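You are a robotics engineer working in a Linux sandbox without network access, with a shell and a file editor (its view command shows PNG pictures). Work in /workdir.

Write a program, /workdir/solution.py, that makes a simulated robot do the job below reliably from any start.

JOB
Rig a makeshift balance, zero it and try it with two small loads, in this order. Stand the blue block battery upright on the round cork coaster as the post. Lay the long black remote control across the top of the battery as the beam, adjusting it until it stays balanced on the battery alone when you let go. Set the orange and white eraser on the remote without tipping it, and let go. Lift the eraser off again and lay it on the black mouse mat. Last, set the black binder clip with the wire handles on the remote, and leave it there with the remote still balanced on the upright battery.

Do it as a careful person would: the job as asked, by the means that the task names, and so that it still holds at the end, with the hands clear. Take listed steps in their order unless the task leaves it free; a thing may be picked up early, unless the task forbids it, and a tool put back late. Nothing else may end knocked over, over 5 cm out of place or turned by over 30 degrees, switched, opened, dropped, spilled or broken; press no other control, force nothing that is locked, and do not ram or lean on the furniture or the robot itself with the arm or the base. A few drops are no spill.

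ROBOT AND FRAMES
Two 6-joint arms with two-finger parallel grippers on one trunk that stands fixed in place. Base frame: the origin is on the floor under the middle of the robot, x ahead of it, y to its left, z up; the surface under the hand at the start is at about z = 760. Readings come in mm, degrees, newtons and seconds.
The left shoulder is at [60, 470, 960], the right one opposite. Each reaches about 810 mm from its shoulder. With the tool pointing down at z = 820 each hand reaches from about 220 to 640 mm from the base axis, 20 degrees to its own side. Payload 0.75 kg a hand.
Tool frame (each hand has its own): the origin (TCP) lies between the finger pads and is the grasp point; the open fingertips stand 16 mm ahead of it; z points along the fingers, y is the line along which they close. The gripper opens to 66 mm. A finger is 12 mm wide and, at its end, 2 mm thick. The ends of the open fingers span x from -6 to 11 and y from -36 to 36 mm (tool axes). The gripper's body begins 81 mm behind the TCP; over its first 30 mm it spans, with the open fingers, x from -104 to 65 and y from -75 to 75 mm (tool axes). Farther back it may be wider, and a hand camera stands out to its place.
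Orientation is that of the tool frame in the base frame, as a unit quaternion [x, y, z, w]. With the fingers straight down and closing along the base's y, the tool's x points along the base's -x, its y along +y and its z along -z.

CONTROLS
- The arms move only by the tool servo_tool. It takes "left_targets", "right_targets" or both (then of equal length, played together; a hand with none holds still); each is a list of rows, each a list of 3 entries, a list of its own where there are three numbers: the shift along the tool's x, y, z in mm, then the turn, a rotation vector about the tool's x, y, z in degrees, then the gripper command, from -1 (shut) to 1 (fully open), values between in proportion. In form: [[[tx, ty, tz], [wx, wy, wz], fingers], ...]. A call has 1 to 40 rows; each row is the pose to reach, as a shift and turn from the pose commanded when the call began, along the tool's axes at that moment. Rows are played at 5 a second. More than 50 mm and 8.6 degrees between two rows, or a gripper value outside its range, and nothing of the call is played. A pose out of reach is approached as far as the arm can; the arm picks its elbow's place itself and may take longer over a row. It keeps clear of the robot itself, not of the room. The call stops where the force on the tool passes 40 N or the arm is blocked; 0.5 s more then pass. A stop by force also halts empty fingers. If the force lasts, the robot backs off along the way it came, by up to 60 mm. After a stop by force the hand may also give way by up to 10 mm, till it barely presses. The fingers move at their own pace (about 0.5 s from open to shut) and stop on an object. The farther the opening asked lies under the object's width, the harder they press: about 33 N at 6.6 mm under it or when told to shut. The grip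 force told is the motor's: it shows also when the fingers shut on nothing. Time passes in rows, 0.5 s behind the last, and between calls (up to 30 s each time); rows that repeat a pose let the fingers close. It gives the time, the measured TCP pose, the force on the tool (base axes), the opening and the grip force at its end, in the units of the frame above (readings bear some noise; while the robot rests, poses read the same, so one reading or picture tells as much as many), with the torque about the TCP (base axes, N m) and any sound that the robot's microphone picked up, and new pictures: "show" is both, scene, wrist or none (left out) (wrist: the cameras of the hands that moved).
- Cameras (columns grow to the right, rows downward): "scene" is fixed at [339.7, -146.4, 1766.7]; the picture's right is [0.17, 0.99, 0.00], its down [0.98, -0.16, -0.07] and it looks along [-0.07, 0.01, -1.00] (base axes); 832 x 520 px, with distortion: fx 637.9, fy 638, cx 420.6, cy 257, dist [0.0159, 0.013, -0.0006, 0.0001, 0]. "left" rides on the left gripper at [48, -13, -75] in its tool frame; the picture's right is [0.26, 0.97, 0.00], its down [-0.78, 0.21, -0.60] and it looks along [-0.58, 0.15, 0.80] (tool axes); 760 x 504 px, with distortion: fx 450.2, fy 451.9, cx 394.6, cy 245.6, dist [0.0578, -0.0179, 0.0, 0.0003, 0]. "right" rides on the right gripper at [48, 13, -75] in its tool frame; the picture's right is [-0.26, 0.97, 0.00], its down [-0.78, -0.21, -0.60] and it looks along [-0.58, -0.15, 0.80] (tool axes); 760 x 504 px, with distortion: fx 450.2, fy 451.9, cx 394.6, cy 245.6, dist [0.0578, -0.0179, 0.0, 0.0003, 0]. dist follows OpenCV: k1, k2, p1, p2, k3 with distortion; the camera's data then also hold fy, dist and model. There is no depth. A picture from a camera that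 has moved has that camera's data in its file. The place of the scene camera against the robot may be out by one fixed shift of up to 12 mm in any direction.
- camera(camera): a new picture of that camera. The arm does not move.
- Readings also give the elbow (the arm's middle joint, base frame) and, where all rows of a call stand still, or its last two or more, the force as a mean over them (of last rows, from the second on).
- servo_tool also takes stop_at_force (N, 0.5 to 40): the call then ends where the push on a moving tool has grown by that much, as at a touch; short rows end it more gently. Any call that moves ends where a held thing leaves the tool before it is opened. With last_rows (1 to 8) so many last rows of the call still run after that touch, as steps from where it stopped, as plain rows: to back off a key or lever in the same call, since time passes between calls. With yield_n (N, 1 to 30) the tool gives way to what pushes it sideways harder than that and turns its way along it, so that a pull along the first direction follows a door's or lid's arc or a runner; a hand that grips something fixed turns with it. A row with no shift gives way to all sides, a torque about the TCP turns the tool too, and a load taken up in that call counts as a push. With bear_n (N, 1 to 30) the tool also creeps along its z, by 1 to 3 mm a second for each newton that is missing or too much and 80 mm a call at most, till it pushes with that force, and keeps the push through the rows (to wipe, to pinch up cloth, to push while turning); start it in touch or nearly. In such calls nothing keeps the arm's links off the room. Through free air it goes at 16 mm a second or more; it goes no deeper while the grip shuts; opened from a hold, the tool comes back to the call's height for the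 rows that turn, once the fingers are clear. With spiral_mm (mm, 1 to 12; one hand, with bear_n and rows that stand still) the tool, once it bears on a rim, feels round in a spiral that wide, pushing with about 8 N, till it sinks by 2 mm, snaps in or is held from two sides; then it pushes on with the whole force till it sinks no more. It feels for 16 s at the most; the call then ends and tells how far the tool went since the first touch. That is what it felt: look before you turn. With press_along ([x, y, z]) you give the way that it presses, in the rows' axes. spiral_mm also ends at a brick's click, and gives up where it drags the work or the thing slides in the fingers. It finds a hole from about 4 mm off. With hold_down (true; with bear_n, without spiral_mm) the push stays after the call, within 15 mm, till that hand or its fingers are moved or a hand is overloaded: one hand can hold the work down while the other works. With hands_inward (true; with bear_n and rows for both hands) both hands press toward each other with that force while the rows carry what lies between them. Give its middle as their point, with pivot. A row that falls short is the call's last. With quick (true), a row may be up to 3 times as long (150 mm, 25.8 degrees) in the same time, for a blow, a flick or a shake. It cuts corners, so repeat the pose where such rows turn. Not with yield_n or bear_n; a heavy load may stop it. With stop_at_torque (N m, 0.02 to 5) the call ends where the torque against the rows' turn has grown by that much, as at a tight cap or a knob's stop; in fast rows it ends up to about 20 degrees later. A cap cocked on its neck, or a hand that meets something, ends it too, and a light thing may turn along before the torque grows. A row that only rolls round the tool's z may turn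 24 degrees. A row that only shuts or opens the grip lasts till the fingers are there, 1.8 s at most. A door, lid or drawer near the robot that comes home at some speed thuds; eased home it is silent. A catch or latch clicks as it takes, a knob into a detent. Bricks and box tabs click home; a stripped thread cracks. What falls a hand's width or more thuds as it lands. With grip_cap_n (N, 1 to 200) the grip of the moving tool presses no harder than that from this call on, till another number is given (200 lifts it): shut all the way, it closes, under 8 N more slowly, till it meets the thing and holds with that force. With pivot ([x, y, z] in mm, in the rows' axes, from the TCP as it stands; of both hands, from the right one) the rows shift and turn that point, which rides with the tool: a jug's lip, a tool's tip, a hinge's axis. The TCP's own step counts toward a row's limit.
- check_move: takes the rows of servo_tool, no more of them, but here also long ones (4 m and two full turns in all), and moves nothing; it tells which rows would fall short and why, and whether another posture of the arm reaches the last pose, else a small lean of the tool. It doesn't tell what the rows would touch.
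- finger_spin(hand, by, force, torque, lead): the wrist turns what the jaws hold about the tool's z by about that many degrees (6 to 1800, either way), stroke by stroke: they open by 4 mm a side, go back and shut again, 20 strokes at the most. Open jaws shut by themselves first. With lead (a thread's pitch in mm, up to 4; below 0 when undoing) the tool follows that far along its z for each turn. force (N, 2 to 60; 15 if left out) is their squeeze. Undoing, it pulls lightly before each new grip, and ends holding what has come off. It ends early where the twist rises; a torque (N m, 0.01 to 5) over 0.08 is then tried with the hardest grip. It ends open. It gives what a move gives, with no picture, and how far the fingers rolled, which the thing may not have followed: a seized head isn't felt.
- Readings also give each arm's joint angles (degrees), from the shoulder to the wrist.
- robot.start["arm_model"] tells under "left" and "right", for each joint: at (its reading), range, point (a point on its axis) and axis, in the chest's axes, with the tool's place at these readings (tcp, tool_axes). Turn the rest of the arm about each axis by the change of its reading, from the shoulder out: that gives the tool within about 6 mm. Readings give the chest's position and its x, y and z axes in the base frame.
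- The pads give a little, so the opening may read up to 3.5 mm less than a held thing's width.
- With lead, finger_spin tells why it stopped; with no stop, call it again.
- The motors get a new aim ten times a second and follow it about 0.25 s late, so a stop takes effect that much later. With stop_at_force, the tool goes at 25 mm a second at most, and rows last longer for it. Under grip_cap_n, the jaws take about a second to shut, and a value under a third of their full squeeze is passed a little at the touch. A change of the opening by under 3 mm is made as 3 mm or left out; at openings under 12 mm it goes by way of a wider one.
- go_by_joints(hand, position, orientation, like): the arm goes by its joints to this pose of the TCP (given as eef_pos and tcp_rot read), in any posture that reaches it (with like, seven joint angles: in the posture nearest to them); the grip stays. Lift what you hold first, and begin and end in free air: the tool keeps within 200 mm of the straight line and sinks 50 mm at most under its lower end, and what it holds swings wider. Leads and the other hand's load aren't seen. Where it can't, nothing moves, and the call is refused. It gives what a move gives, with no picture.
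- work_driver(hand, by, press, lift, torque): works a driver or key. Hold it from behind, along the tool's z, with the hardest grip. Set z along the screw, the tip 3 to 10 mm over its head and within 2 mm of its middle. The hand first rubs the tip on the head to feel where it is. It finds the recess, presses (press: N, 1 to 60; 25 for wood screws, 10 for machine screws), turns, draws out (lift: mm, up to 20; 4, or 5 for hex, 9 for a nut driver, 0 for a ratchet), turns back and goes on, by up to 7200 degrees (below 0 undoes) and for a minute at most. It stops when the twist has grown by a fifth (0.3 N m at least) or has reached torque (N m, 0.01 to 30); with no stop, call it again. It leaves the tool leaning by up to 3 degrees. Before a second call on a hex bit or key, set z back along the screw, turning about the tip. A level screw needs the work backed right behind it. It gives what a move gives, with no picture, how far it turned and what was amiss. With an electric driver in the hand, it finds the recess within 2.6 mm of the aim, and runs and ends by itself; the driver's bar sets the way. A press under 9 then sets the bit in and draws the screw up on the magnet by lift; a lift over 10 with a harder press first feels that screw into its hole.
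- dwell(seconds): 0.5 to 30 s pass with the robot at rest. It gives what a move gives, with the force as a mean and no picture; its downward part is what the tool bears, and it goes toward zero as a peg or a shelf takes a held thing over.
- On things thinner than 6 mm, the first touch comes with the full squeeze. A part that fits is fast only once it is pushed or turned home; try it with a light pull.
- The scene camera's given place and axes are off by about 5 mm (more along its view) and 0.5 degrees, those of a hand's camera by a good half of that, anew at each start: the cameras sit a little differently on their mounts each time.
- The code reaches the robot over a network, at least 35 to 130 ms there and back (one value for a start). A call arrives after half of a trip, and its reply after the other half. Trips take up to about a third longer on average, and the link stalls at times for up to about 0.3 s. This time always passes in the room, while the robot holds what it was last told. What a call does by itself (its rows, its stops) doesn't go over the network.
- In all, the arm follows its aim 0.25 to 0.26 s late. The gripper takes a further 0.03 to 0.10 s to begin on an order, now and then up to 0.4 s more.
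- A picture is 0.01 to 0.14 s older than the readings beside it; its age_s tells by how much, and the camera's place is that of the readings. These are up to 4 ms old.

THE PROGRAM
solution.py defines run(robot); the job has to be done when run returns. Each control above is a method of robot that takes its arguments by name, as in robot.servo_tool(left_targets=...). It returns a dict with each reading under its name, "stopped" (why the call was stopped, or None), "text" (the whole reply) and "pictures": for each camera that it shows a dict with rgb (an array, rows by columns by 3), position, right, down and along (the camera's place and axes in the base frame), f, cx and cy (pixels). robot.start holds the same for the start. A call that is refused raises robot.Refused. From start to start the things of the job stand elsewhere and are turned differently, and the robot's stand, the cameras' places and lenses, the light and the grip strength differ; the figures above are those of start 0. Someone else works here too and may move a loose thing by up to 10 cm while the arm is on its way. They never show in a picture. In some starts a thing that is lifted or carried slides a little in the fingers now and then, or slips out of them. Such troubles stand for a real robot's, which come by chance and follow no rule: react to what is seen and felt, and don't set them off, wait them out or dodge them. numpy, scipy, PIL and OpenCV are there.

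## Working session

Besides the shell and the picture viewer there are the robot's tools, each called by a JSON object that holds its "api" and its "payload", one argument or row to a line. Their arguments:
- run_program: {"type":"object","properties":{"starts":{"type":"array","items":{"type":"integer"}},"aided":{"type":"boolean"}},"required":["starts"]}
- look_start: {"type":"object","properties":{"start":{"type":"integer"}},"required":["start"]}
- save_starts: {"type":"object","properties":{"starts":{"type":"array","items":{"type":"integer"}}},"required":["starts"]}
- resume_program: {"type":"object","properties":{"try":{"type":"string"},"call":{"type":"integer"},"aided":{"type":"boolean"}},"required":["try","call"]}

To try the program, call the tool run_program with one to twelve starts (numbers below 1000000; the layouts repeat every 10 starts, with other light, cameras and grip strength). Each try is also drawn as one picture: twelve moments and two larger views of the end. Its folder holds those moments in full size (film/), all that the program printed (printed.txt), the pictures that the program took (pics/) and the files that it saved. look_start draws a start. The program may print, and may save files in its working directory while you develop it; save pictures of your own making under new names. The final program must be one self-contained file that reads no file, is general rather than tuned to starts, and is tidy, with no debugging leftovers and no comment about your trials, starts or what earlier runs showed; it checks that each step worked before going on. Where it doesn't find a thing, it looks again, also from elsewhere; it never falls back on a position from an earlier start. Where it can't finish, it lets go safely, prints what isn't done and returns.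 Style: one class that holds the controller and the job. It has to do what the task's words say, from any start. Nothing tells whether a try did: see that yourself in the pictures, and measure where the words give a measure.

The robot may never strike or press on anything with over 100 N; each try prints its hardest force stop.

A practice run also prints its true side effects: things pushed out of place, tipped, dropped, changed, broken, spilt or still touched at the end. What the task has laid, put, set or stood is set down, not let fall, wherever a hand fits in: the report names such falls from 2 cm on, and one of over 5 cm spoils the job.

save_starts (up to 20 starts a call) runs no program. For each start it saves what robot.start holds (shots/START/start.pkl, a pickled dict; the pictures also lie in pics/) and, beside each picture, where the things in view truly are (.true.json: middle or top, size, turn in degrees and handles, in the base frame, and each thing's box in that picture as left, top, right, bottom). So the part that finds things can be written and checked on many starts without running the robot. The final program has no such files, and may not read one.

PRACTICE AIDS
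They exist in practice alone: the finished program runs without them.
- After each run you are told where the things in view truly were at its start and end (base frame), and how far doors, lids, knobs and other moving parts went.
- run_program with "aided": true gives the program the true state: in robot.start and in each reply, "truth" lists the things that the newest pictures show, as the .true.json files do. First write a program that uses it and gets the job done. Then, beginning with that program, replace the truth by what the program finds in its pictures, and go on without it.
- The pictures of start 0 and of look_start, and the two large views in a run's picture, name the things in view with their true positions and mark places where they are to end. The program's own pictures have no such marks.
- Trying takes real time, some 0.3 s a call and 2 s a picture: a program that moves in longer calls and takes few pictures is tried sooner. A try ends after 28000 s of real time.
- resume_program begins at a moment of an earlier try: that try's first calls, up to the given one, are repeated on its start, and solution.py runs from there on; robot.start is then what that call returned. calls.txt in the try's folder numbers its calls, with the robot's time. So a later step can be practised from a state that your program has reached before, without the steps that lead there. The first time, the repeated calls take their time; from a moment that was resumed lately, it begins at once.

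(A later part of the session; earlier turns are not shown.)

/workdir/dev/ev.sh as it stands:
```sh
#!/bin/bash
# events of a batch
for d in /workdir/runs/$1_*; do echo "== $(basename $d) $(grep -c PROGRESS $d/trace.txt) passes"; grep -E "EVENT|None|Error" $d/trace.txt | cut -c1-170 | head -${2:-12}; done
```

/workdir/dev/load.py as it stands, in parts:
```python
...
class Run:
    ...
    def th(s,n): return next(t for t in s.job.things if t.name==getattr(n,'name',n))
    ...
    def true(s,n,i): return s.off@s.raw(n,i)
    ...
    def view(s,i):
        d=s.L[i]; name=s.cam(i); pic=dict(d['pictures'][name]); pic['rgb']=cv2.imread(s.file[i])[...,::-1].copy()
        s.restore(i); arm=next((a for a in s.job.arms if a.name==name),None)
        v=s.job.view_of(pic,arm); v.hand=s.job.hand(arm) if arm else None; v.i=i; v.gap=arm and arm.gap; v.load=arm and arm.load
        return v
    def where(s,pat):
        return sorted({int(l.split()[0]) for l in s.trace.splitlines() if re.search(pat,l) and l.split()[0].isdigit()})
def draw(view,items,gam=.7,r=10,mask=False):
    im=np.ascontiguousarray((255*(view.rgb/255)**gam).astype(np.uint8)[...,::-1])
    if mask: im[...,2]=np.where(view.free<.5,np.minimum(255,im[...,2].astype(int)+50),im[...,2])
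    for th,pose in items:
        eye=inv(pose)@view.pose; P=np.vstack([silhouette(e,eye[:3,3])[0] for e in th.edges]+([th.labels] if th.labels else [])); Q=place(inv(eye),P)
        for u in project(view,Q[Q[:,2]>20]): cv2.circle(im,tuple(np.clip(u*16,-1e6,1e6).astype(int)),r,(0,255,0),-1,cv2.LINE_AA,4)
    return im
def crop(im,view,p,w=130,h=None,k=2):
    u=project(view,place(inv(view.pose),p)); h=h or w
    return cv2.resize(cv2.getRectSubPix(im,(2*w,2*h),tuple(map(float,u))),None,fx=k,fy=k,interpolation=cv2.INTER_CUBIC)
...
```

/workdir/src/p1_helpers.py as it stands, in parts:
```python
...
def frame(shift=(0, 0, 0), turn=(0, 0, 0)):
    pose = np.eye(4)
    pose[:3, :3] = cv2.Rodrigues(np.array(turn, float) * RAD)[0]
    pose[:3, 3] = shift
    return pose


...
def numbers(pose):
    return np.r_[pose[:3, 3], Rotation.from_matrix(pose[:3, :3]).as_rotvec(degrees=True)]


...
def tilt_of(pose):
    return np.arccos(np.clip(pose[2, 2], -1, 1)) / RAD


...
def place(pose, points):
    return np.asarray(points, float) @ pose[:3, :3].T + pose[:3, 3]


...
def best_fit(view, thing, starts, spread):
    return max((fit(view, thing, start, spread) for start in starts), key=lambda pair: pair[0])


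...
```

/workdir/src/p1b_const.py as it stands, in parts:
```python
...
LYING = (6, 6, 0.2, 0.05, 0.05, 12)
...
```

```bash
cd /workdir && cat src/p4_job.py dev/harness.py dev/load.py
```

```text
    # ------------------------------------------------------------ finding things

    def grounded(self, thing, pose):
        """A level pose on the desk, the mat or the coaster, whichever lies under this one."""
        height = DESK
        if (abs(place(inv(self.mat.pose), pose[:3, 3])[:2]) < self.mat.size[:2] / 2).all():
            height += self.mat.top
        if thing is not self.coaster and norm((pose - self.coaster.pose)[:2, 3]) < self.coaster.size[0] / 2:
            height += self.coaster.top
        return facing((*pose[:2, 3], height), heading_of(pose))

    def uncovered(self, view, thing, pose):
        """The view without the things that lie higher than this one."""
        for other in self.things[2:]:
            if other is not thing and other.pose[2, 3] > pose[2, 3] + 5:
                corners = list(product(*zip(*other.box)))
                view = without(view, project(view, place(inv(view.pose) @ other.pose, corners)))
        return view

    def measure(self, view, thing, pose, leniency=0.75):
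        """The thing's pose near this one, or None where the view does not bear that out."""
        starts = [pose @ frame((shift, 0, 0)) for shift in (0, -3, 3)]
        matched, pose = best_fit(self.uncovered(view, thing, pose), thing, starts, LYING)
        return pose if matched > leniency * thing.enough else None

    def spot(self, view, thing, near, radius):
        """The thing's pose within radius of a pose, at that height or on the ground; or None."""
        ground = self.grounded(thing, near)
        clear = self.uncovered(view, thing, near)
        starts = [self.grounded(thing, pose) for _, pose in search(clear, thing, ground[:3, 3], radius)[:8]]
        if near[2, 3] > ground[2, 3] + 20:
            starts += [near] + [pose for _, pose in search(clear, thing, near[:3, 3], radius)[:4]]
        return self.measure(view, thing, best_fit(clear, thing, starts, LYING)[1], 1)

    def guesses(self, thing):
        """Where to look for a thing, and from how far aside: at its last place, then farther afield."""
        yield thing.pose, 0
        yield thing.pose, 30
        for arm in self.arms:
            self.rest(arm)
        ground = self.grounded(thing, thing.pose)
        yield search(self.look(), thing, ground[:3, 3], 200)[0][1], -20
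        for centre, way in product((ground, self.mat.pose), range(0, 360, 60)):
            yield facing(centre[:3, 3], way) @ frame((90, 0, 0)), 0

    def locate(self, arm, thing):
        """Finds a thing with a hand's camera, and goes on until it has seen it from close by."""
        for guess, swing in self.guesses(thing):
            arm.opening = 66
            for _ in range(3):
                point = guess[:3, 3]
                goal = self.vantage(arm, point, self.outward(arm, point) + swing, 5, 120 + 0.4 * thing.size[0])
                if self.strain(arm, goal) > 400:
                    break
                self.travel(arm, goal)
                guess = self.spot(self.look(arm), thing, guess, 110)
                if guess is None:
                    break
                if norm(guess[:3, 3] - point) < 30:
                    thing.pose = guess
                    return
        raise RuntimeError(f'the {thing.name} was not found')

    def still_there(self, view, thing):
        pose = self.measure(view, thing, thing.pose)
        return pose is not None and norm((pose - thing.pose)[:3, 3]) < 5

    # ------------------------------------------------------------ taking and setting down

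    def reach_for(self, arm, thing, grip):
        """Brings the open fingers round a thing. Tells whether it is between them."""
        clear = thing.top - thing.grip
        arm.opening = thing.size[1] + 14
        self.travel(arm, raised(thing.pose @ grip, clear + 20, back=18))
        pose = self.measure(self.look(arm), thing, thing.pose)
        if pose is None:
            return False
        thing.pose = pose
        for height, tolerance in ((clear + 8, (2.5, 1.5, 3)), (5, (2, 1, 2)), (0, (1.5, 0.6, 0.8))):
            self.settle(arm, raised(pose @ grip, height), tolerance)
        if self.still_there(self.look(arm), thing):
            return True
        self.move(arm, raised(self.hand(arm), clear + 20), 6)
        return False

    def take(self, arm, thing, targets):
        """Picks a thing up in a way that suits one of the targets. Gives that target."""
        for _ in range(4):
            self.locate(arm, thing)
            grip, target = self.plan(arm, thing, targets)
            if self.reach_for(arm, thing, grip):
                break
        else:
            raise RuntimeError(f'the {thing.name} does not stay in its place')
        self.set_fingers(arm, 0, grip_cap_n=thing.force)
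        held = inv(self.hand(arm)) @ thing.pose
        pitch = np.arctan2(held[0, 2], held[2, 2]) / RAD
        arm.hold = frame(held[:3, 3] * (1, 0, 1), (0, pitch, 0)) @ frame(turn=(0, 0, 180 * (held[1, 1] < 0)))
        arm.load, thing.home = thing, thing.pose
        if not self.holds(arm):
            self.let_go(arm)
            raise RuntimeError(f'the fingers did not close on the sides of the {thing.name}')
        self.move(arm, raised(self.hand(arm), HOVER), 5)
        self.check_load(arm)
        return target

    @staticmethod
    def holds(arm):
        return abs(arm.gap + 1 - arm.load.size[1]) < 3

    def check_load(self, arm):
        """Looks whether the load has slid in the fingers, and if so, how it lies in them now."""
        load, view = arm.load, self.look(arm)
        if not self.holds(arm):
            raise RuntimeError(f'the {load.name} has slipped')
        matched, _ = fit(view, load, load.pose, FAST)
        middle = frame(inv(arm.hold)[:3, 3])
        starts = [load.pose @ middle @ frame((x, 0, z), (0, pitch, 0)) @ inv(middle)
                  for x, z, pitch in product((0, -4, 4), (0, -3), (0, -8, 8))]
        better, pose = best_fit(view, load, starts, SLIDING)
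        if max(matched, better) < 0.6 * load.enough:
            raise RuntimeError(f'the {load.name} has slid too far in the fingers')
        if better > matched + 0.15:
            arm.hold, load.pose = inv(self.hand(arm)) @ pose, pose
        return view

    def check_load_and_support(self, arm, support):
        view = self.check_load(arm)
        if support is not self.mat and not self.still_there(view if arm is self.right else self.look(self.right), support):
            raise RuntimeError(f'the {support.name} has moved')

    def set_down(self, arm, target, support, tolerance):
        """Lowers the load until the support bears it, and lets go if it is then at the target."""
        for _ in range(5):
            self.travel(arm, raised(target, HOVER) @ inv(arm.hold))
            self.check_load_and_support(arm, support)
            goal, way = target @ inv(arm.hold), self.shoulder_way(arm)
            self.settle(arm, raised(goal, 8), (2, 1.5, 2))
            self.settle(arm, frame(way * 4 / way[2]) @ goal, (*tolerance, 1))
            self.lower_to_touch(arm, goal)
            self.check_load_and_support(arm, support)
            if (abs(self.miss(arm, target @ inv(arm.hold))) < (*2.5 * np.array(tolerance), 3.5)).all():
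                load = arm.load
                self.let_go(arm)
                load.pose = raised(load.pose, target[2, 3] - load.pose[2, 3])
                return
        raise RuntimeError(f'the {arm.load.name} could not be set down on the {support.name}')

    def let_go(self, arm):
        load, arm.load = arm.load, None
        self.set_fingers(arm, min(max(arm.gap, load.size[1]) + 12, 66))
        self.move(arm, raised(self.hand(arm), load.top - load.grip + 20), 6)

    def clear_hands(self):
        """Puts back what a hand still holds, and takes both hands away."""
        for arm in self.arms:
            load = arm.load
            if load and arm.gap > 3:
                goal = load.home @ inv(arm.hold)
                self.travel(arm, raised(goal, HOVER))
                self.lower_to_touch(arm, goal)
                self.let_go(arm)
            elif load:
                arm.load = None
                above_beam = rests_on(self.remote, self.battery) and norm((load.pose - self.remote.pose)[:2, 3]) < 25
                level = facing((*load.pose[:2, 3], top_of(self.remote)[2]), heading_of(load.pose))
                load.pose = level if above_beam else self.grounded(load, load.pose)
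            self.move(arm, raised(self.hand(arm), np.clip(CRUISE - self.hand(arm)[2, 3], 0, 60)), 10)
            self.rest(arm)

    # ------------------------------------------------------------ the job

    @staticmethod
    def both_ways(position, heading):
        return [facing(position, heading), facing(position, heading + 180)]

    def across(self, support):
        return self.both_ways(top_of(support), heading_of(support.pose) + 90)

    def post_heading(self):
        """The battery's heading that puts its terminals in line with the left arm, which lays the beam."""
        return self.outward(self.left, self.coaster.pose[:3, 3]) + 90

    def stand_battery(self):
        self.locate(self.right, self.coaster)
        target = self.take(self.right, self.battery, self.both_ways(top_of(self.coaster), self.post_heading()))
        self.set_down(self.right, target, self.coaster, (2, 2))

    def lay_remote(self):
        """The left hand measures the post from where it will lay the beam, while the right one keeps watch."""
        self.rest(self.right)
        grip, target = self.plan(self.left, self.remote, self.across(self.battery))
        middle = place(self.battery.pose, self.battery.size * (0, 0, 0.5))
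        self.travel(self.left, self.vantage(self.left, middle, heading_of(target @ grip), round(tilt_of(grip)), 60))
        post = self.spot(self.look(self.left), self.battery, self.battery.pose, 15)
        if post is None:
            raise RuntimeError('the left hand does not see the battery')
        self.battery.pose = post
        target = self.take(self.left, self.remote, self.across(self.battery))
        self.travel(self.right, self.vantage(self.right, middle, self.post_heading(), 35, 180))
        self.set_down(self.left, target, self.battery, (2, 0.5))
        self.rest(self.left)

    def load_beam(self, load, seat):
        target = self.take(self.right, load, [pose @ seat for pose in self.across(self.remote)])
        self.set_down(self.right, target, self.remote, (1, 1.5))

    def remove_eraser(self):
        """Lays the eraser on the near half of the mat, well away from the other things."""
        grid = np.array(list(product(range(-90, 1, 15), range(-45, 91, 15), [self.mat.top])))
        spots = place(self.mat.pose, grid)
        room = np.min([distances(spots, thing.pose, thing.box) for thing in (self.coaster, self.remote, self.clip)], 0)
        spot = spots[(np.minimum(room, 70) - 0.1 * norm(grid, axis=1)).argmax()]
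        target = self.take(self.right, self.eraser, self.both_ways(spot, self.outward(self.right, spot)))
        self.set_down(self.right, target, self.mat, (3, 3))

    def seen_on(self, thing, support):
        """Whether a thing that should be on a support is seen to be there."""
        if rests_on(thing, support):
            self.locate(self.right, thing)
        return rests_on(thing, support)

    def progress(self):
        """How many steps are done, as the cameras show it now."""
        if not self.calibrated:
            return 0
        if not self.seen_on(self.remote, self.battery):
            self.eraser_tried = False
            for load in (self.eraser, self.clip):
                load.pose = self.grounded(load, load.pose)
            stands = self.seen_on(self.battery, self.coaster)
            return 2 if stands and abs(wrap(heading_of(self.battery.pose) - self.post_heading(), 180)) < 15 else 1
        self.eraser_tried = self.eraser_tried or self.seen_on(self.eraser, self.remote)
        if not self.eraser_tried:
            return 3
        if not self.seen_on(self.eraser, self.mat):
            return 4
        return 6 if self.seen_on(self.clip, self.remote) else 5

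    def run(self):
        actions = [self.survey, self.stand_battery, self.lay_remote, lambda: self.load_beam(self.eraser, frame()),
                   self.remove_eraser, lambda: self.load_beam(self.clip, CLIP_SEAT)]
        done, clear = 0, False
        for _ in range(TRIES):
            try:
                if not clear:
                    self.clear_hands()
                clear, done = True, self.progress()
                if done == len(STEPS):
                    break
                actions[done]()
            except (RuntimeError, self.robot.Refused) as trouble:
                print(f'Setback: {trouble}')
                clear = False
        try:
            self.clear_hands()
        except (RuntimeError, self.robot.Refused) as trouble:
            print(f'The hands could not be taken away: {trouble}')
        print('The job is done.' if done == len(STEPS) else 'Not done: ' + '; '.join(STEPS[done:]) + '.')


def run(robot):
    BalanceJob(robot).run()


# ======== dev harness ========
import pickle, traceback, time
np.set_printoptions(suppress=True,linewidth=250,precision=1,floatmode='fixed',sign=' ',legacy='1.25')
TN={'mouse mat':'mouse mat','coaster':'coaster','battery':'block battery','remote control':'remote control','eraser':'eraser','binder clip':'binder clip'}
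def snapshot(job):
    return dict(poses={t.name:t.pose for t in job.things},homes={t.name:getattr(t,'home',None) for t in job.things},flags=(job.calibrated,job.eraser_tried),
                arms={a.name:dict(vars(a),load=a.load and a.load.name,lead=dict(a.lead)) for a in job.arms})
class Spy:
    def __init__(s,r):
        s.r=r; s.start=r.start; s.Refused=r.Refused; s.log=[dict(r.start,call='start')]; s.truth={}; s.f=open('trace.txt','w'); s.clock=0; s.job=None; s.ref={}; s.events=[]; s.upd(r.start)
    def event(s,*w):
        line='%d %.0fs '%(len(s.log)-1,s.clock)+' '.join(str(x) for x in w); s.events.append(line); print('EVENT',line,file=s.f,flush=True)
    def upd(s,o):
        for t in o.get('truth') or []:
            if t['name'] in TN.values(): s.truth[t['name']]=dict(t,n=len(s.log)-1)
    def watch(s):
        j=s.job
        for th in j.things:
            t=s.truth.get(TN[th.name])
            if t is None or t['n']!=len(s.log)-1: continue
            arm=next((a for a in j.arms if a.load is th),None); c=place(j.off,t['centre']); key=arm and arm.name; tl=t['tilt']
            if arm:
                h=j.hand(arm); c=place(inv(h),c); tl=round(tl-tilt_of(h@arm.hold))
            old=s.ref.get(th.name)
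            if old is None or old[0]!=key: s.ref[th.name]=(key,c,tl,t['yaw']); continue
            if norm(c-old[1])>4 or abs(tl-old[2])>3:
                s.event('SLID' if arm else 'MOVED',th.name,(c-old[1]).round(0),'tilt %s>%s yaw %s>%s'%(old[2],t['tilt'],old[3],t['yaw']),'at',t['centre']); s.ref[th.name]=(key,c,tl,t['yaw'])
    def __getattr__(s,k):
        def f(**kw):
            if s.job and s.job.calibrated: s.watch()
            o=getattr(s.r,k)(**kw); d={a:b for a,b in o.items() if a!='text'}; d['call']=k; d['kw']=kw
            if s.job: d['state']=snapshot(s.job)
            s.log.append(d); s.upd(o); s.clock=o.get('clock',s.clock)
            if o.get('stopped'): s.event('STOP',o['stopped'][:110])
            for l in o['text'].splitlines():
                if 'sound' in l or 'hear' in l or 'short' in l: s.event('TEXT',l[:150])
            return o
        return f
_best_fit,_fit=best_fit,fit; LAST=[]
def best_fit(*a):
    r=_best_fit(*a); LAST.append(r[0]); return r
class Dev(BalanceJob):
    off=np.eye(4)
    def note(s,*w):
        print('%3d %5.0f'%(len(s.robot.log)-1,s.robot.clock),*[('%.2f'%x if isinstance(x,(float,np.floating)) else x) for x in w],file=s.robot.f,flush=True)
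    def tp(s,n):
        t=s.robot.truth.get(TN[n.name])
        if t is None: return None
        p=facing([*t['centre'][:2],t['centre'][2]-t['size'][2]/2],t['yaw']+(0 if n is s.eraser else 90))
        return p@frame((-15,0,0)) if n is s.clip else p
    def err(s,th,pose):
        if pose is None: return 'None'
        t=s.robot.truth.get(TN[th.name]); o='at %s %.0f tilt %.1f'%(pose[:3,3],heading_of(pose),tilt_of(pose))
        if t is None or t['n']<len(s.robot.log)-1: return o
        d=inv(pose)@s.off@s.tp(th); return o+' | true-est %s yaw %.0f tilt %s'%(d[:3,3],wrap(heading_of(d),180),t['tilt'])
    def survey(s):
        super().survey()
        for a in s.arms: s.note(a.name,a.errors,numbers(inv(TOOL_TO_HAND)@a.mount@a.fingers))
        s.note('views',len(s.survey_views),[(round(share(v,s.mat,s.mat.pose),2),round(share(v,s.coaster,s.coaster.pose),2)) for v in s.survey_views])
        if s.robot.truth:
            c=s.tp(s.coaster); y=wrap(heading_of(s.mat.pose)+1.2,180)
            s.off=frame(s.coaster.pose[:3,3],(0,0,y))@frame(-c[:3,3]); s.note('frame off',(s.coaster.pose-c)[:3,3],y)
    def measure(s,view,th,*a,**k):
        r=super().measure(view,th,*a,**k); s.note('  measure',view.arm and view.arm.name,th.name,LAST[-1],s.err(th,r)); return r
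    def plan(s,arm,th,targets):
        g,t=super().plan(arm,th,targets); s.note('plan',th.name,'lean %.0f heading %.0f>%.0f strain %.0f %.0f'%(tilt_of(g),heading_of(th.pose@g),heading_of(t@g),s.strain(arm,th.pose@g,th),s.strain(arm,t@g,th))); return g,t
    def check_load(s,arm):
        old=arm.hold; th=arm.load; LAST.append(-1.)
        try: v=super().check_load(arm)
        finally: s.note('  load',th.name,'gap',arm.gap,'loose',LAST[-1],s.err(th,th.pose))
        s.note('     tight',fit(v,th,s.hand(arm)@old,FAST)[0])
        if arm.hold is not old: s.robot.event('refit',th.name,numbers(inv(old)@arm.hold))
        return v
    def lower_to_touch(s,arm,goal):
        n=len(s.robot.log); h=s.miss(arm,goal); super().lower_to_touch(arm,goal); s.note('touch',len(s.robot.log)-n,'steps',h,'>',s.miss(arm,goal))
    def progress(s):
        r=super().progress(); s.note('PROGRESS',r); return r
    def clear_hands(s):
        s.note('clear hands'); super().clear_hands()
def run(robot):
    spy=Spy(robot); job=Dev(spy); spy.job=job; t0=time.time()
    try: job.run()
    except Exception: traceback.print_exc(); traceback.print_exc(file=spy.f)
    finally:
        print('calls',len(spy.log),'pictures',sum(1 for d in spy.log if d.get('pictures')),'real %.0f s'%(time.time()-t0),'events',len(spy.events)); spy.f.close()
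        for d in spy.log:
            for p in (d.get('pictures') or {}).values(): p['rgb']=None
        pickle.dump(spy.log,open('log.pkl','wb'))
import sys,pickle,json,time,glob,os,re
exec(''.join(open(f).read() for f in sorted(glob.glob('/workdir/src/p[0-9]*.py'))))
sys.path.insert(0,'/workdir/dev'); from mont import mont
np.set_printoptions(suppress=True,linewidth=190,precision=2,floatmode='fixed',sign=' ')
TN={'mouse mat':'mouse mat','coaster':'coaster','battery':'block battery','remote control':'remote control','eraser':'eraser','binder clip':'binder clip'}
class Run:
    def __init__(s,run):
        s.name=run; s.dir='/workdir/runs/'+run; s.L=pickle.load(open(s.dir+'/log.pkl','rb'))
        files=[f for f in sorted(glob.glob(s.dir+'/pics/*.png'),key=lambda f:int(os.path.basename(f).split('_')[0])) if not os.path.basename(f).startswith('000')]
        s.idx=[i for i,d in enumerate(s.L) if i and d.get('pictures')]
        files=files[len(files)-len(s.idx):]
        s.file=dict(zip(s.idx,files)); s.job=BalanceJob(Record(start=s.L[0]))
        t=open(s.dir+'/trace.txt').read(); s.trace=t
        m=re.search(r'(\d+) +\d+ frame off \[(.*?)\] (\S+)',t); s.cal=int(m.group(1)) if m else 0
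        s.after=[i for i in s.idx if i>s.cal]; s.off=np.eye(4)
        if s.after and m:
            st=s.L[s.after[0]]['state']; c=s.raw(COASTER,s.cal)
            if c is not None: s.off=frame(st['poses']['coaster'][:3,3],(0,0,float(m.group(3))))@frame(-c[:3,3])
    def th(s,n): return next(t for t in s.job.things if t.name==getattr(n,'name',n))
    def cam(s,i): return list(s.L[i]['pictures'])[0]
    def rec(s,n,i):
        for d in s.L[i::-1]:
            for t in d.get('truth') or []:
                if t['name']==TN[n.name]: return t
    def fresh(s,n,i): return any(t['name']==TN[n.name] for t in s.L[i].get('truth') or [])
    def raw(s,n,i):
        t=s.rec(n,i)
        if t is None: return None
        p=facing([*t['centre'][:2],t['centre'][2]-t['size'][2]/2],t['yaw']+(0 if n.name=='eraser' else 90))
        return p@frame((-15,0,0)) if n.name=='binder clip' else p
    def true(s,n,i): return s.off@s.raw(n,i)
    def restore(s,i):
        st=s.L[i]['state']
        for t in s.job.things: t.pose=st['poses'].get(t.name)
        for a in s.job.arms:
            vars(a).update(st['arms'][a.name])
            if isinstance(a.load,str): a.load=s.th(a.load)
            elif a.load: a.hold=a.load.pose; a.load=s.th(a.load); a.load.pose=s.job.hand(a)@a.hold
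    def view(s,i):
        d=s.L[i]; name=s.cam(i); pic=dict(d['pictures'][name]); pic['rgb']=cv2.imread(s.file[i])[...,::-1].copy()
        s.restore(i); arm=next((a for a in s.job.arms if a.name==name),None)
        v=s.job.view_of(pic,arm); v.hand=s.job.hand(arm) if arm else None; v.i=i; v.gap=arm and arm.gap; v.load=arm and arm.load
        return v
    def where(s,pat):
        return sorted({int(l.split()[0]) for l in s.trace.splitlines() if re.search(pat,l) and l.split()[0].isdigit()})
def draw(view,items,gam=.7,r=10,mask=False):
    im=np.ascontiguousarray((255*(view.rgb/255)**gam).astype(np.uint8)[...,::-1])
    if mask: im[...,2]=np.where(view.free<.5,np.minimum(255,im[...,2].astype(int)+50),im[...,2])
    for th,pose in items:
        eye=inv(pose)@view.pose; P=np.vstack([silhouette(e,eye[:3,3])[0] for e in th.edges]+([th.labels] if th.labels else [])); Q=place(inv(eye),P)
        for u in project(view,Q[Q[:,2]>20]): cv2.circle(im,tuple(np.clip(u*16,-1e6,1e6).astype(int)),r,(0,255,0),-1,cv2.LINE_AA,4)
    return im
def crop(im,view,p,w=130,h=None,k=2):
    u=project(view,place(inv(view.pose),p)); h=h or w
    return cv2.resize(cv2.getRectSubPix(im,(2*w,2*h),tuple(map(float,u))),None,fx=k,fy=k,interpolation=cv2.INTER_CUBIC)
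OLD=('012_start0','013_start1','013_start2','013_start3','013_start4','013_start6')
```

```bash
cd /workdir && for s in 100 101 102 103 104 105 106 107 108 109; do echo == $s; grep -E "measure left battery" runs/015_start$s/trace.txt | head -3 | cut -c1-170; done; dev/ev.sh 015 14 | grep -v "measure left battery" | head -90
```

```text
== 100
116   241   measure left battery 0.70 at [438.5 -58.0 769.3] 36 tilt 0.1 | true-est [-0.1 -1.9 -0.3] yaw -0 tilt 0
== 101
 91   186   measure left battery 0.59 None
103   222   measure left battery 0.73 at [430.1  -3.9 769.6] 38 tilt 0.1 | true-est [ 0.5 -0.8 -0.6] yaw -1 tilt 0
== 102
 95   200   measure left battery 0.62 None
107   239   measure left battery 0.62 None
119   278   measure left battery 0.63 None
== 103
 98   201   measure left battery 0.66 None
110   238   measure left battery 0.65 None
121   273   measure left battery 0.66 None
== 104
 88   180   measure left battery 0.55 None
100   215   measure left battery 0.60 None
112   250   measure left battery 0.57 None
== 105
 91   192   measure left battery 0.88 at [485.0  -4.3 768.8] 44 tilt 0.1 | true-est [ 0.9 -1.0  0.2] yaw -2 tilt 0
== 106
 97   193   measure left battery 0.68 None
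109   228   measure left battery 0.68 None
121   263   measure left battery 0.74 at [434.5  -5.7 769.7] 39 tilt 0.1 | true-est [ 1.1 -0.9 -0.7] yaw -0 tilt 0
== 107
 91   197   measure left battery 0.58 None
103   235   measure left battery 0.58 None
115   273   measure left battery 0.54 None
== 108
 95   194   measure left battery 0.57 None
107   231   measure left battery 0.58 None
119   268   measure left battery 0.59 None
== 109
229   480   measure left battery 0.62 None
241   518   measure left battery 0.63 None
252   554   measure left battery 0.64 None
== 015_start100 7 passes
 52   118   measure right battery 0.10 None
 54   120   measure right battery 0.09 None
 60   135   measure right battery 0.17 None
 64   142   measure right battery 0.13 None
 68   151   measure right battery 0.26 None
== 015_start101 5 passes
EVENT 160 341s refit eraser [-2.8  0.4  1.4 -0.0 -8.0  0.9]
EVENT 160 341s SLID eraser [ 0.0  0.0 -0.0] tilt 0>1 yaw -90.0>-90.0 at [329.0, 0.0, 780.0]
EVENT 162 354s SLID eraser [-1.0  1.0  1.0] tilt -7>7 yaw -90.0>-143.0 at [433.0, -4.0, 860.0]
EVENT 164 356s refit eraser [-4.9 -0.1 -0.5  0.2  1.8 -0.5]
EVENT 171 365s MOVED remote control [ 1.0  1.0 -3.0] tilt 0>7 yaw 38.0>38.0 at [432.0, -5.0, 826.0]
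EVENT 173 366s MOVED remote control [ 0.0  0.0  0.0] tilt 7>12 yaw 38.0>38.0 at [432.0, -5.0, 826.0]
EVENT 173 366s SLID eraser [ 0.0 -1.0  1.0] tilt 7>12 yaw -143.0>-143.0 at [438.0, -1.0, 839.0]
EVENT 178 371s MOVED remote control [ 5.0  4.0 -1.0] tilt 12>14 yaw 38.0>37.0 at [437.0, -1.0, 825.0]
EVENT 179 371s refit eraser [-1.2 -0.0  2.5 -0.2  7.2  0.3]
179   371   measure right remote control 0.23 None
EVENT 179 371s SLID eraser [ 0.0  0.0  1.0] tilt 12>13 yaw -143.0>-143.0 at [437.0, -2.0, 840.0]
EVENT 181 381s MOVED battery [ 16.0 -31.0   0.0] tilt 1>0 yaw -53.0>-77.0 at [448.0, -39.0, 793.0]
EVENT 181 381s MOVED remote control [  2.0  29.0 -44.0] tilt 14>5 yaw 37.0>59.0 at [439.0, 28.0, 781.0]
== 015_start102 22 passes
== 015_start103 22 passes
== 015_start104 22 passes
== 015_start105 7 passes
EVENT 167 340s refit eraser [-5.0 -0.3 -1.6  0.1 -1.4 -0.7]
EVENT 212 416s refit eraser [-4.2 -0.3 -1.1  0.2 -1.8 -0.6]
== 015_start106 10 passes
EVENT 195 408s STOP stopped in row 9 (right hand): the held thing left the tool; the commanded pose is now the measured one
EVENT 195 408s SLID eraser [-18.0   1.0 -61.0] tilt 0>0 yaw -90.0>-90.0 at [329.0, -1.0, 769.0]
EVENT 290 583s MOVED binder clip [-2.0 87.0  0.0] tilt 0>0 yaw 0.0>0.0 at [328.0, -23.0, 771.0]
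291   583   measure right binder clip 0.06 None
EVENT 318 635s refit binder clip [-2.0 -0.2  3.0  0.3  1.0  0.6]
== 015_start107 22 passes
== 015_start108 22 passes
== 015_start109 22 passes
EVENT 204 440s refit battery [-0.3 -0.4 -2.8 -0.4 -0.4  0.4]
EVENT 205 442s SLID battery [ 1.0  2.0 -4.0] tilt 1>0 yaw -89.0>-52.0 at [482.0, -58.0, 800.0]
```

```bash
cd /workdir && cat > dev/t_post.py <<'E'
from load import *
ims=[]
for s in (100,101,102,103,104,105,106,107,108,109):
    R=Run('015_start%d'%s); i=R.where('measure left battery')[0]; v=R.view(i); b=R.th('battery')
    bel=b.pose
    m,p=best_fit(v,b,[bel@frame((x,y,0)) for x in(0,-3,3) for y in (0,-3,3)],LYING)
    tr=R.true(b,i)
    print(s,i,round(m,2),'fit-belief',numbers(inv(bel)@p),'true-fit',(inv(p)@tr)[:3,3], 'lean',tilt_of(v.hand))
    ims.append(crop(draw(v,[(b,p)],mask=True),v,place(p,(0,0,23)),w=90,h=120,k=1.6))
cv2.imwrite('/tmp/a.png',np.vstack([np.hstack(ims[:5]),np.hstack(ims[5:])]))
E
cd dev && python3 t_post.py
```

```text
100 116 0.69 fit-belief [ 0.43  2.31  0.32 -0.00  0.04  0.08] true-fit [-0.19 -1.62 -0.04] lean 27.095153672534057
101 91 0.56 fit-belief [ 0.71  0.81 -0.05  0.01  0.01  1.96] true-fit [ 0.16  0.15  0.62] lean 15.202278640907767
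102 95 0.62 fit-belief [ 0.19  2.37  0.08  0.00  0.01  2.09] true-fit [-0.01 -1.56  0.04] lean 35.88083252490318
103 98 0.65 fit-belief [ 1.10  2.84  0.36 -0.00  0.05  0.51] true-fit [-0.17 -1.03 -0.04] lean 27.1212454225918
104 88 0.55 fit-belief [ 1.22  0.92 -0.10  0.00  0.02  2.51] true-fit [ 0.30 -0.14  0.21] lean 15.134915679529245
105 91 0.84 fit-belief [ 0.17  1.41 -0.11  0.00 -0.03  3.48] true-fit [ 0.93 -1.10  0.11] lean 24.33834126647296
106 97 0.71 fit-belief [-0.23  0.70  0.44  0.01  0.05  0.65] true-fit [ 0.89 -0.77 -0.65] lean 14.775999868562517
107 91 0.59 fit-belief [ 0.32  2.07  0.13  0.00  0.02  1.51] true-fit [ 0.41 -1.52 -0.26] lean 24.035774390899395
108 95 0.7 fit-belief [ 0.38  1.22 -0.07  0.00 -0.03  4.88] true-fit [ 0.16 -1.10 -0.20] lean 23.967796315144366
109 229 0.62 fit-belief [ 0.92  2.13 -0.05  0.00  0.01  1.93] true-fit [-0.33 -2.03  0.22] lean 35.46774500580114
```

View /tmp/a.png

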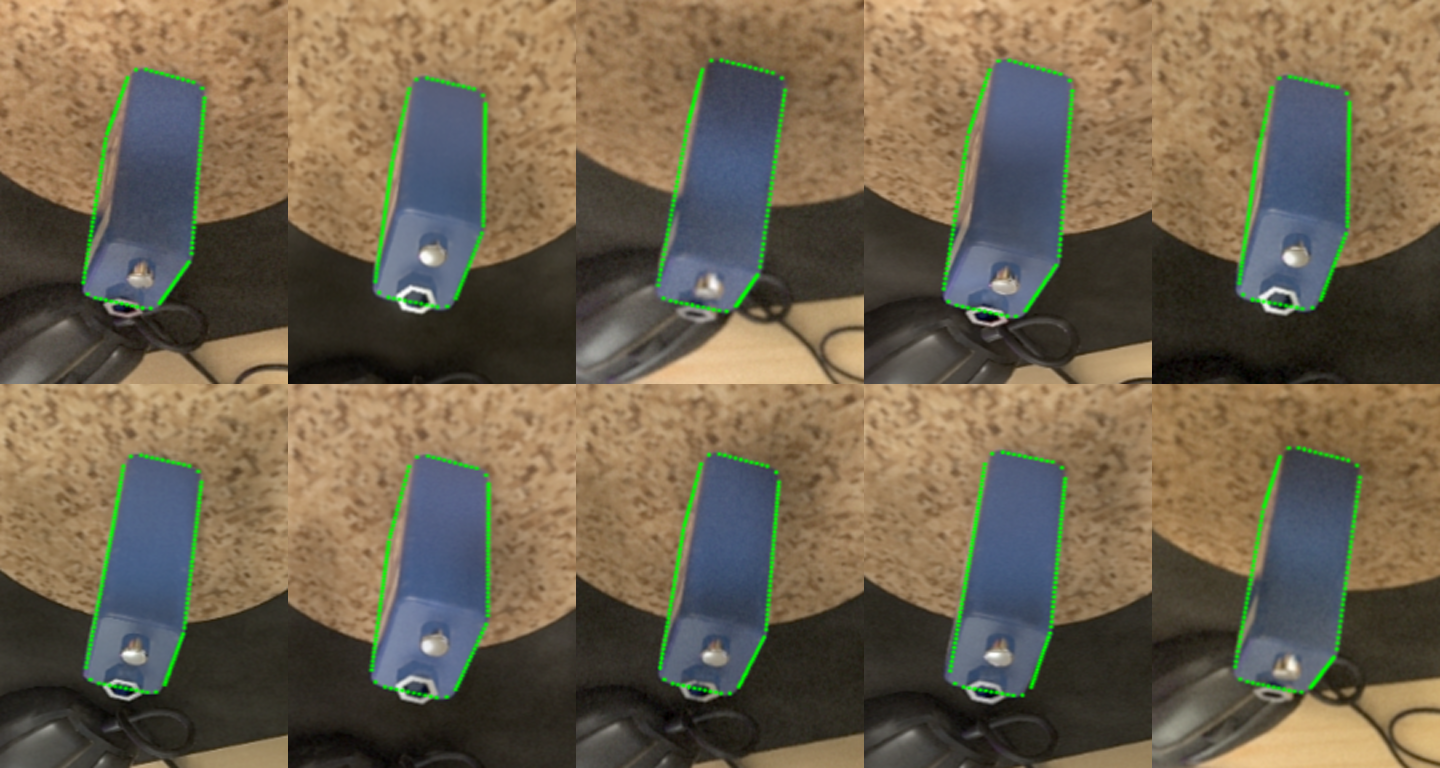

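```bash
cd /workdir && sed -n '/plan eraser/,/clear hands/p' runs/015_start101/trace.txt | head -40 | cut -c1-190; cat > dev/t_er.py <<'E'
from load import *
ims=[]
for s,ii in ((101,(160,164)),(105,(167,212)),(100,None),(106,None)):
    R=Run('015_start%d'%s)
    for i in ii or R.where('load eraser')[:2]:
        v=R.view(i); b=R.th('eraser')
        ims.append(crop(draw(v,[(b,b.pose)],mask=True,r=8),v,place(b.pose,(-5,0,12)),w=140,h=200,k=1.3))
cv2.imwrite('/tmp/a.png',np.vstack([np.hstack(ims[:4]),np.hstack(ims[4:])]))
E
cd dev && python3 t_er.py
```

```text
148   318 plan eraser lean 15 heading 89>38 strain 0 0
151   326   measure right eraser 0.55 at [ 328.6    4.5  763.0] 90 tilt 0.0 | true-est [-0.7 -0.3 -0.0] yaw -0 tilt 0
157   335   measure right eraser 0.55 at [ 328.6    0.2  762.8] 90 tilt 0.0 | true-est [ 3.6 -0.4  0.2] yaw -0 tilt 0
160   341   load eraser gap 21.50 loose 0.85 at [ 327.8    1.2  775.7] 92 tilt 7.9 | true-est [ 2.4 -0.2 -2.0] yaw -2 tilt 1
160   341      tight 0.38
EVENT 160 341s refit eraser [-2.8  0.4  1.4 -0.0 -8.0  0.9]
EVENT 160 341s SLID eraser [ 0.0  0.0 -0.0] tilt 0>1 yaw -90.0>-90.0 at [329.0, 0.0, 780.0]
EVENT 162 354s SLID eraser [-1.0  1.0  1.0] tilt -7>7 yaw -90.0>-143.0 at [433.0, -4.0, 860.0]
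164   356   load eraser gap 21.50 loose 0.89 at [428.5  -4.1 860.1] 37 tilt 1.3 | true-est [ 7.4  0.6  0.1] yaw -0 tilt 7
164   356      tight 0.65
EVENT 164 356s refit eraser [-4.9 -0.1 -0.5  0.2  1.8 -0.5]
164   356   measure right remote control 0.77 at [428.1  -5.1 817.5] 128 tilt 0.2 | true-est [ 1.2 -3.2  0.0] yaw 0 tilt 0
EVENT 171 365s MOVED remote control [ 1.0  1.0 -3.0] tilt 0>7 yaw 38.0>38.0 at [432.0, -5.0, 826.0]
EVENT 173 366s MOVED remote control [ 0.0  0.0  0.0] tilt 7>12 yaw 38.0>38.0 at [432.0, -5.0, 826.0]
EVENT 173 366s SLID eraser [ 0.0 -1.0  1.0] tilt 7>12 yaw -143.0>-143.0 at [438.0, -1.0, 839.0]
178   371 touch 11 steps [ 0.3 -0.0  4.7] > [-0.5  0.3 -3.0]
EVENT 178 371s MOVED remote control [ 5.0  4.0 -1.0] tilt 12>14 yaw 38.0>37.0 at [437.0, -1.0, 825.0]
179   371   load eraser gap 21.50 loose 0.93 at [429.7  -3.9 834.8] 38 tilt 7.7 | true-est [ 8.5  0.7  0.4] yaw -1 tilt 13
179   371      tight 0.73
EVENT 179 371s refit eraser [-1.2 -0.0  2.5 -0.2  7.2  0.3]
179   371   measure right remote control 0.23 None
179   371 clear hands
```

View /tmp/a.png

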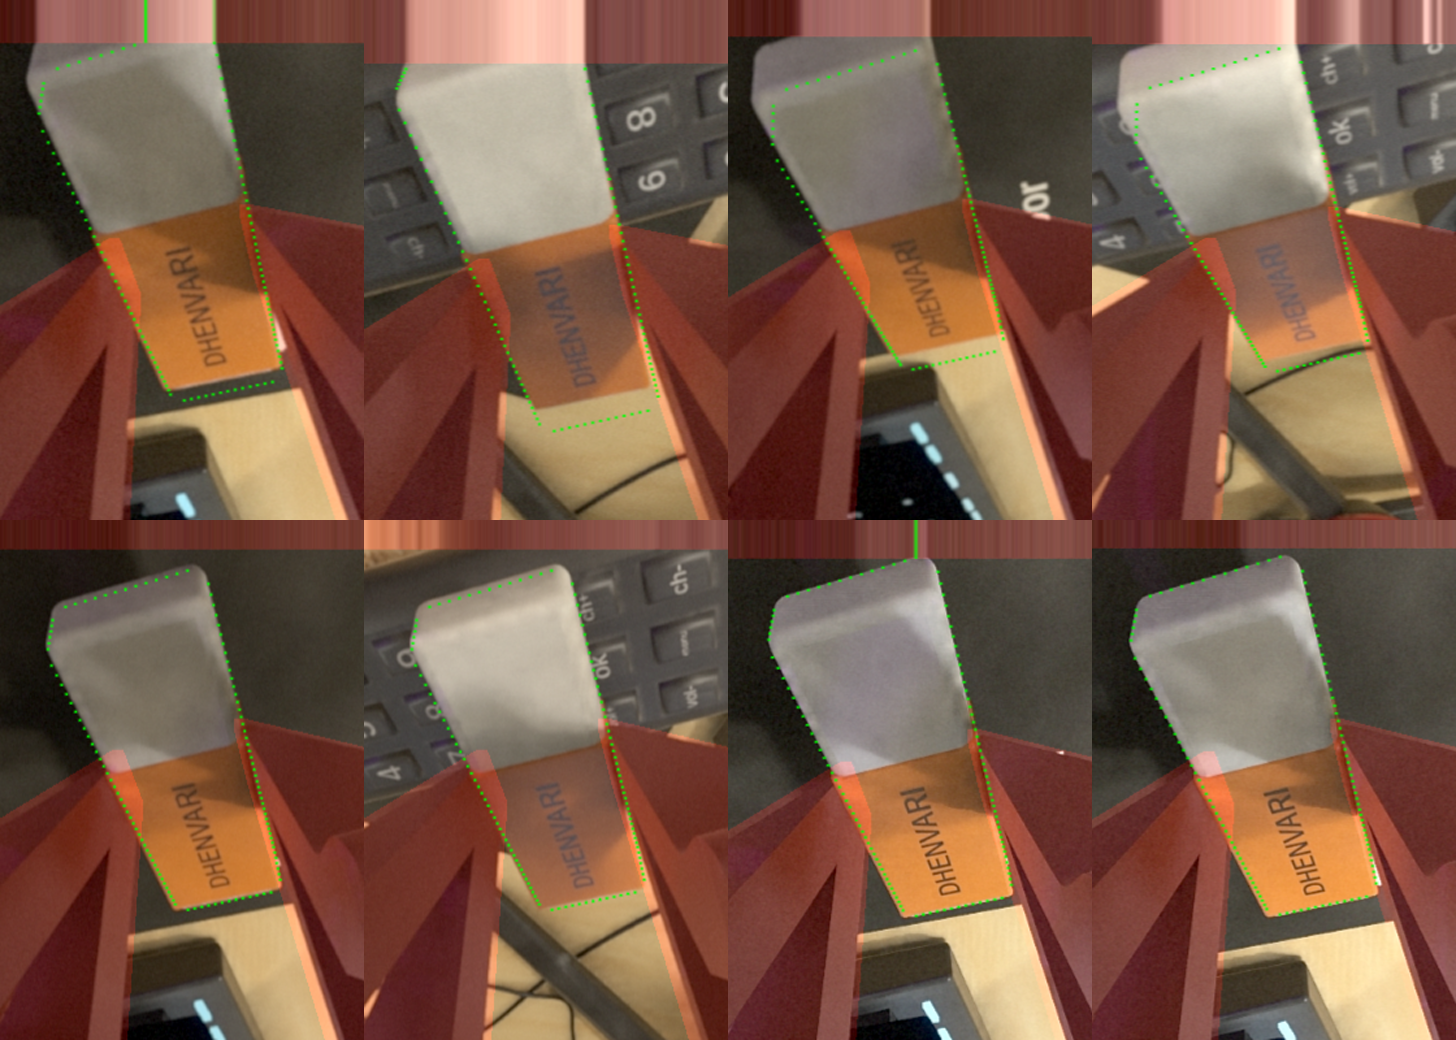

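```bash
cd /workdir && grep -E "eraser" runs/015_start101/trace.txt | head -4 | cut -c1-170; grep -E "eraser" runs/015_start105/trace.txt | cut -c1-170 | head -22; cat > dev/t_er.py <<'E'
from load import *
ims=[]
for s,ii in ((101,(148,151,157)),(105,None)):
    R=Run('015_start%d'%s)
    for i in ii or R.where('measure right eraser')[:3]:
        v=R.view(i); b=R.th('eraser'); p=R.L[i+1]['state']['poses']['eraser']
        ims.append(crop(draw(v,[(b,p)],mask=True,r=8),v,place(p,(-5,0,12)),w=170,h=180,k=1.3))
cv2.imwrite('/tmp/a.png',np.vstack([np.hstack(ims[:3]),np.hstack(ims[3:])]))
E
cd dev && python3 t_er.py
```

```text
148   318   measure right eraser 0.59 at [ 329.5    6.4  762.8] 89 tilt 0.0 | true-est [-2.6  0.5  0.2] yaw 1 tilt 0
148   318 plan eraser lean 15 heading 89>38 strain 0 0
151   326   measure right eraser 0.55 at [ 328.6    4.5  763.0] 90 tilt 0.0 | true-est [-0.7 -0.3 -0.0] yaw -0 tilt 0
157   335   measure right eraser 0.55 at [ 328.6    0.2  762.8] 90 tilt 0.0 | true-est [ 3.6 -0.4  0.2] yaw -0 tilt 0
148   304   measure right eraser 0.64 at [ 383.2    4.1  762.9] 88 tilt 0.0 | true-est [-1.4  0.7  0.1] yaw 2 tilt 0
148   304 plan eraser lean 24 heading 88>44 strain 0 0
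151   312   measure right eraser 0.63 at [ 382.6    5.9  763.4] 90 tilt 0.0 | true-est [-3.2  0.2 -0.4] yaw -0 tilt 0
164   334   measure right eraser 0.68 at [ 382.4    7.7  763.8] 90 tilt 0.0 | true-est [-5.1  0.0 -0.8] yaw -0 tilt 0
167   340   load eraser gap 21.40 loose 0.75 at [383.1  -0.1 776.9] 89 tilt 1.2 | true-est [ 2.8  0.7  1.1] yaw 1 tilt 0
EVENT 167 340s refit eraser [-5.0 -0.3 -1.6  0.1 -1.4 -0.7]
170   352   load eraser gap 21.40 loose 0.89 at [485.7  -2.0 855.5] 44 tilt 0.5 | true-est [ 2.4  1.4  2.5] yaw 1 tilt 1
191   375   load eraser gap 21.40 loose 0.87 at [485.4  -3.6 832.5] 44 tilt 0.5 | true-est [ 2.3  1.0  1.6] yaw 0 tilt 1
198   391   measure right eraser 0.91 at [485.1  -4.1 834.6] 44 tilt 0.4 | true-est [ 2.1  0.3 -0.5] yaw -0 tilt 0
200   394   measure right eraser 0.92 at [485.1  -5.1 834.9] 44 tilt 0.4 | true-est [ 2.8  1.0 -0.9] yaw -0 tilt 0
200   394 plan eraser lean 24 heading 44>39 strain 0 45
203   400   measure right eraser 0.67 at [488.2  -1.3 834.8] 44 tilt 0.4 | true-est [-2.0  0.4 -0.9] yaw -0 tilt 0
209   410   measure right eraser 0.62 at [487.7  -2.2 834.1] 44 tilt 0.4 | true-est [-1.0  0.7 -0.2] yaw -0 tilt 0
212   416   load eraser gap 21.40 loose 0.81 at [485.3  -6.3 847.0] 44 tilt 1.0 | true-est [ 2.8  1.4  1.9] yaw 0 tilt 0
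EVENT 212 416s refit eraser [-4.2 -0.3 -1.1  0.2 -1.8 -0.6]
215   426   load eraser gap 21.40 loose 0.86 at [ 474.7 -133.2  784.4] 39 tilt 0.5 | true-est [ 1.9 -0.4  3.6] yaw 1 tilt 1
236   446   load eraser gap 21.40 loose 0.92 at [ 473.2 -135.7  759.6] 39 tilt 0.8 | true-est [ 2.5 -0.3  3.4] yaw 1 tilt 0
243   464   measure right eraser 0.97 at [ 473.7 -135.4  762.9] 40 tilt 0.0 | true-est [ 1.9 -0.3  0.1] yaw 0 tilt 0
284   542   measure right eraser 0.98 at [ 473.7 -135.7  763.0] 40 tilt 0.0 | true-est [ 2.1 -0.0  0.0] yaw 0 tilt 0
```

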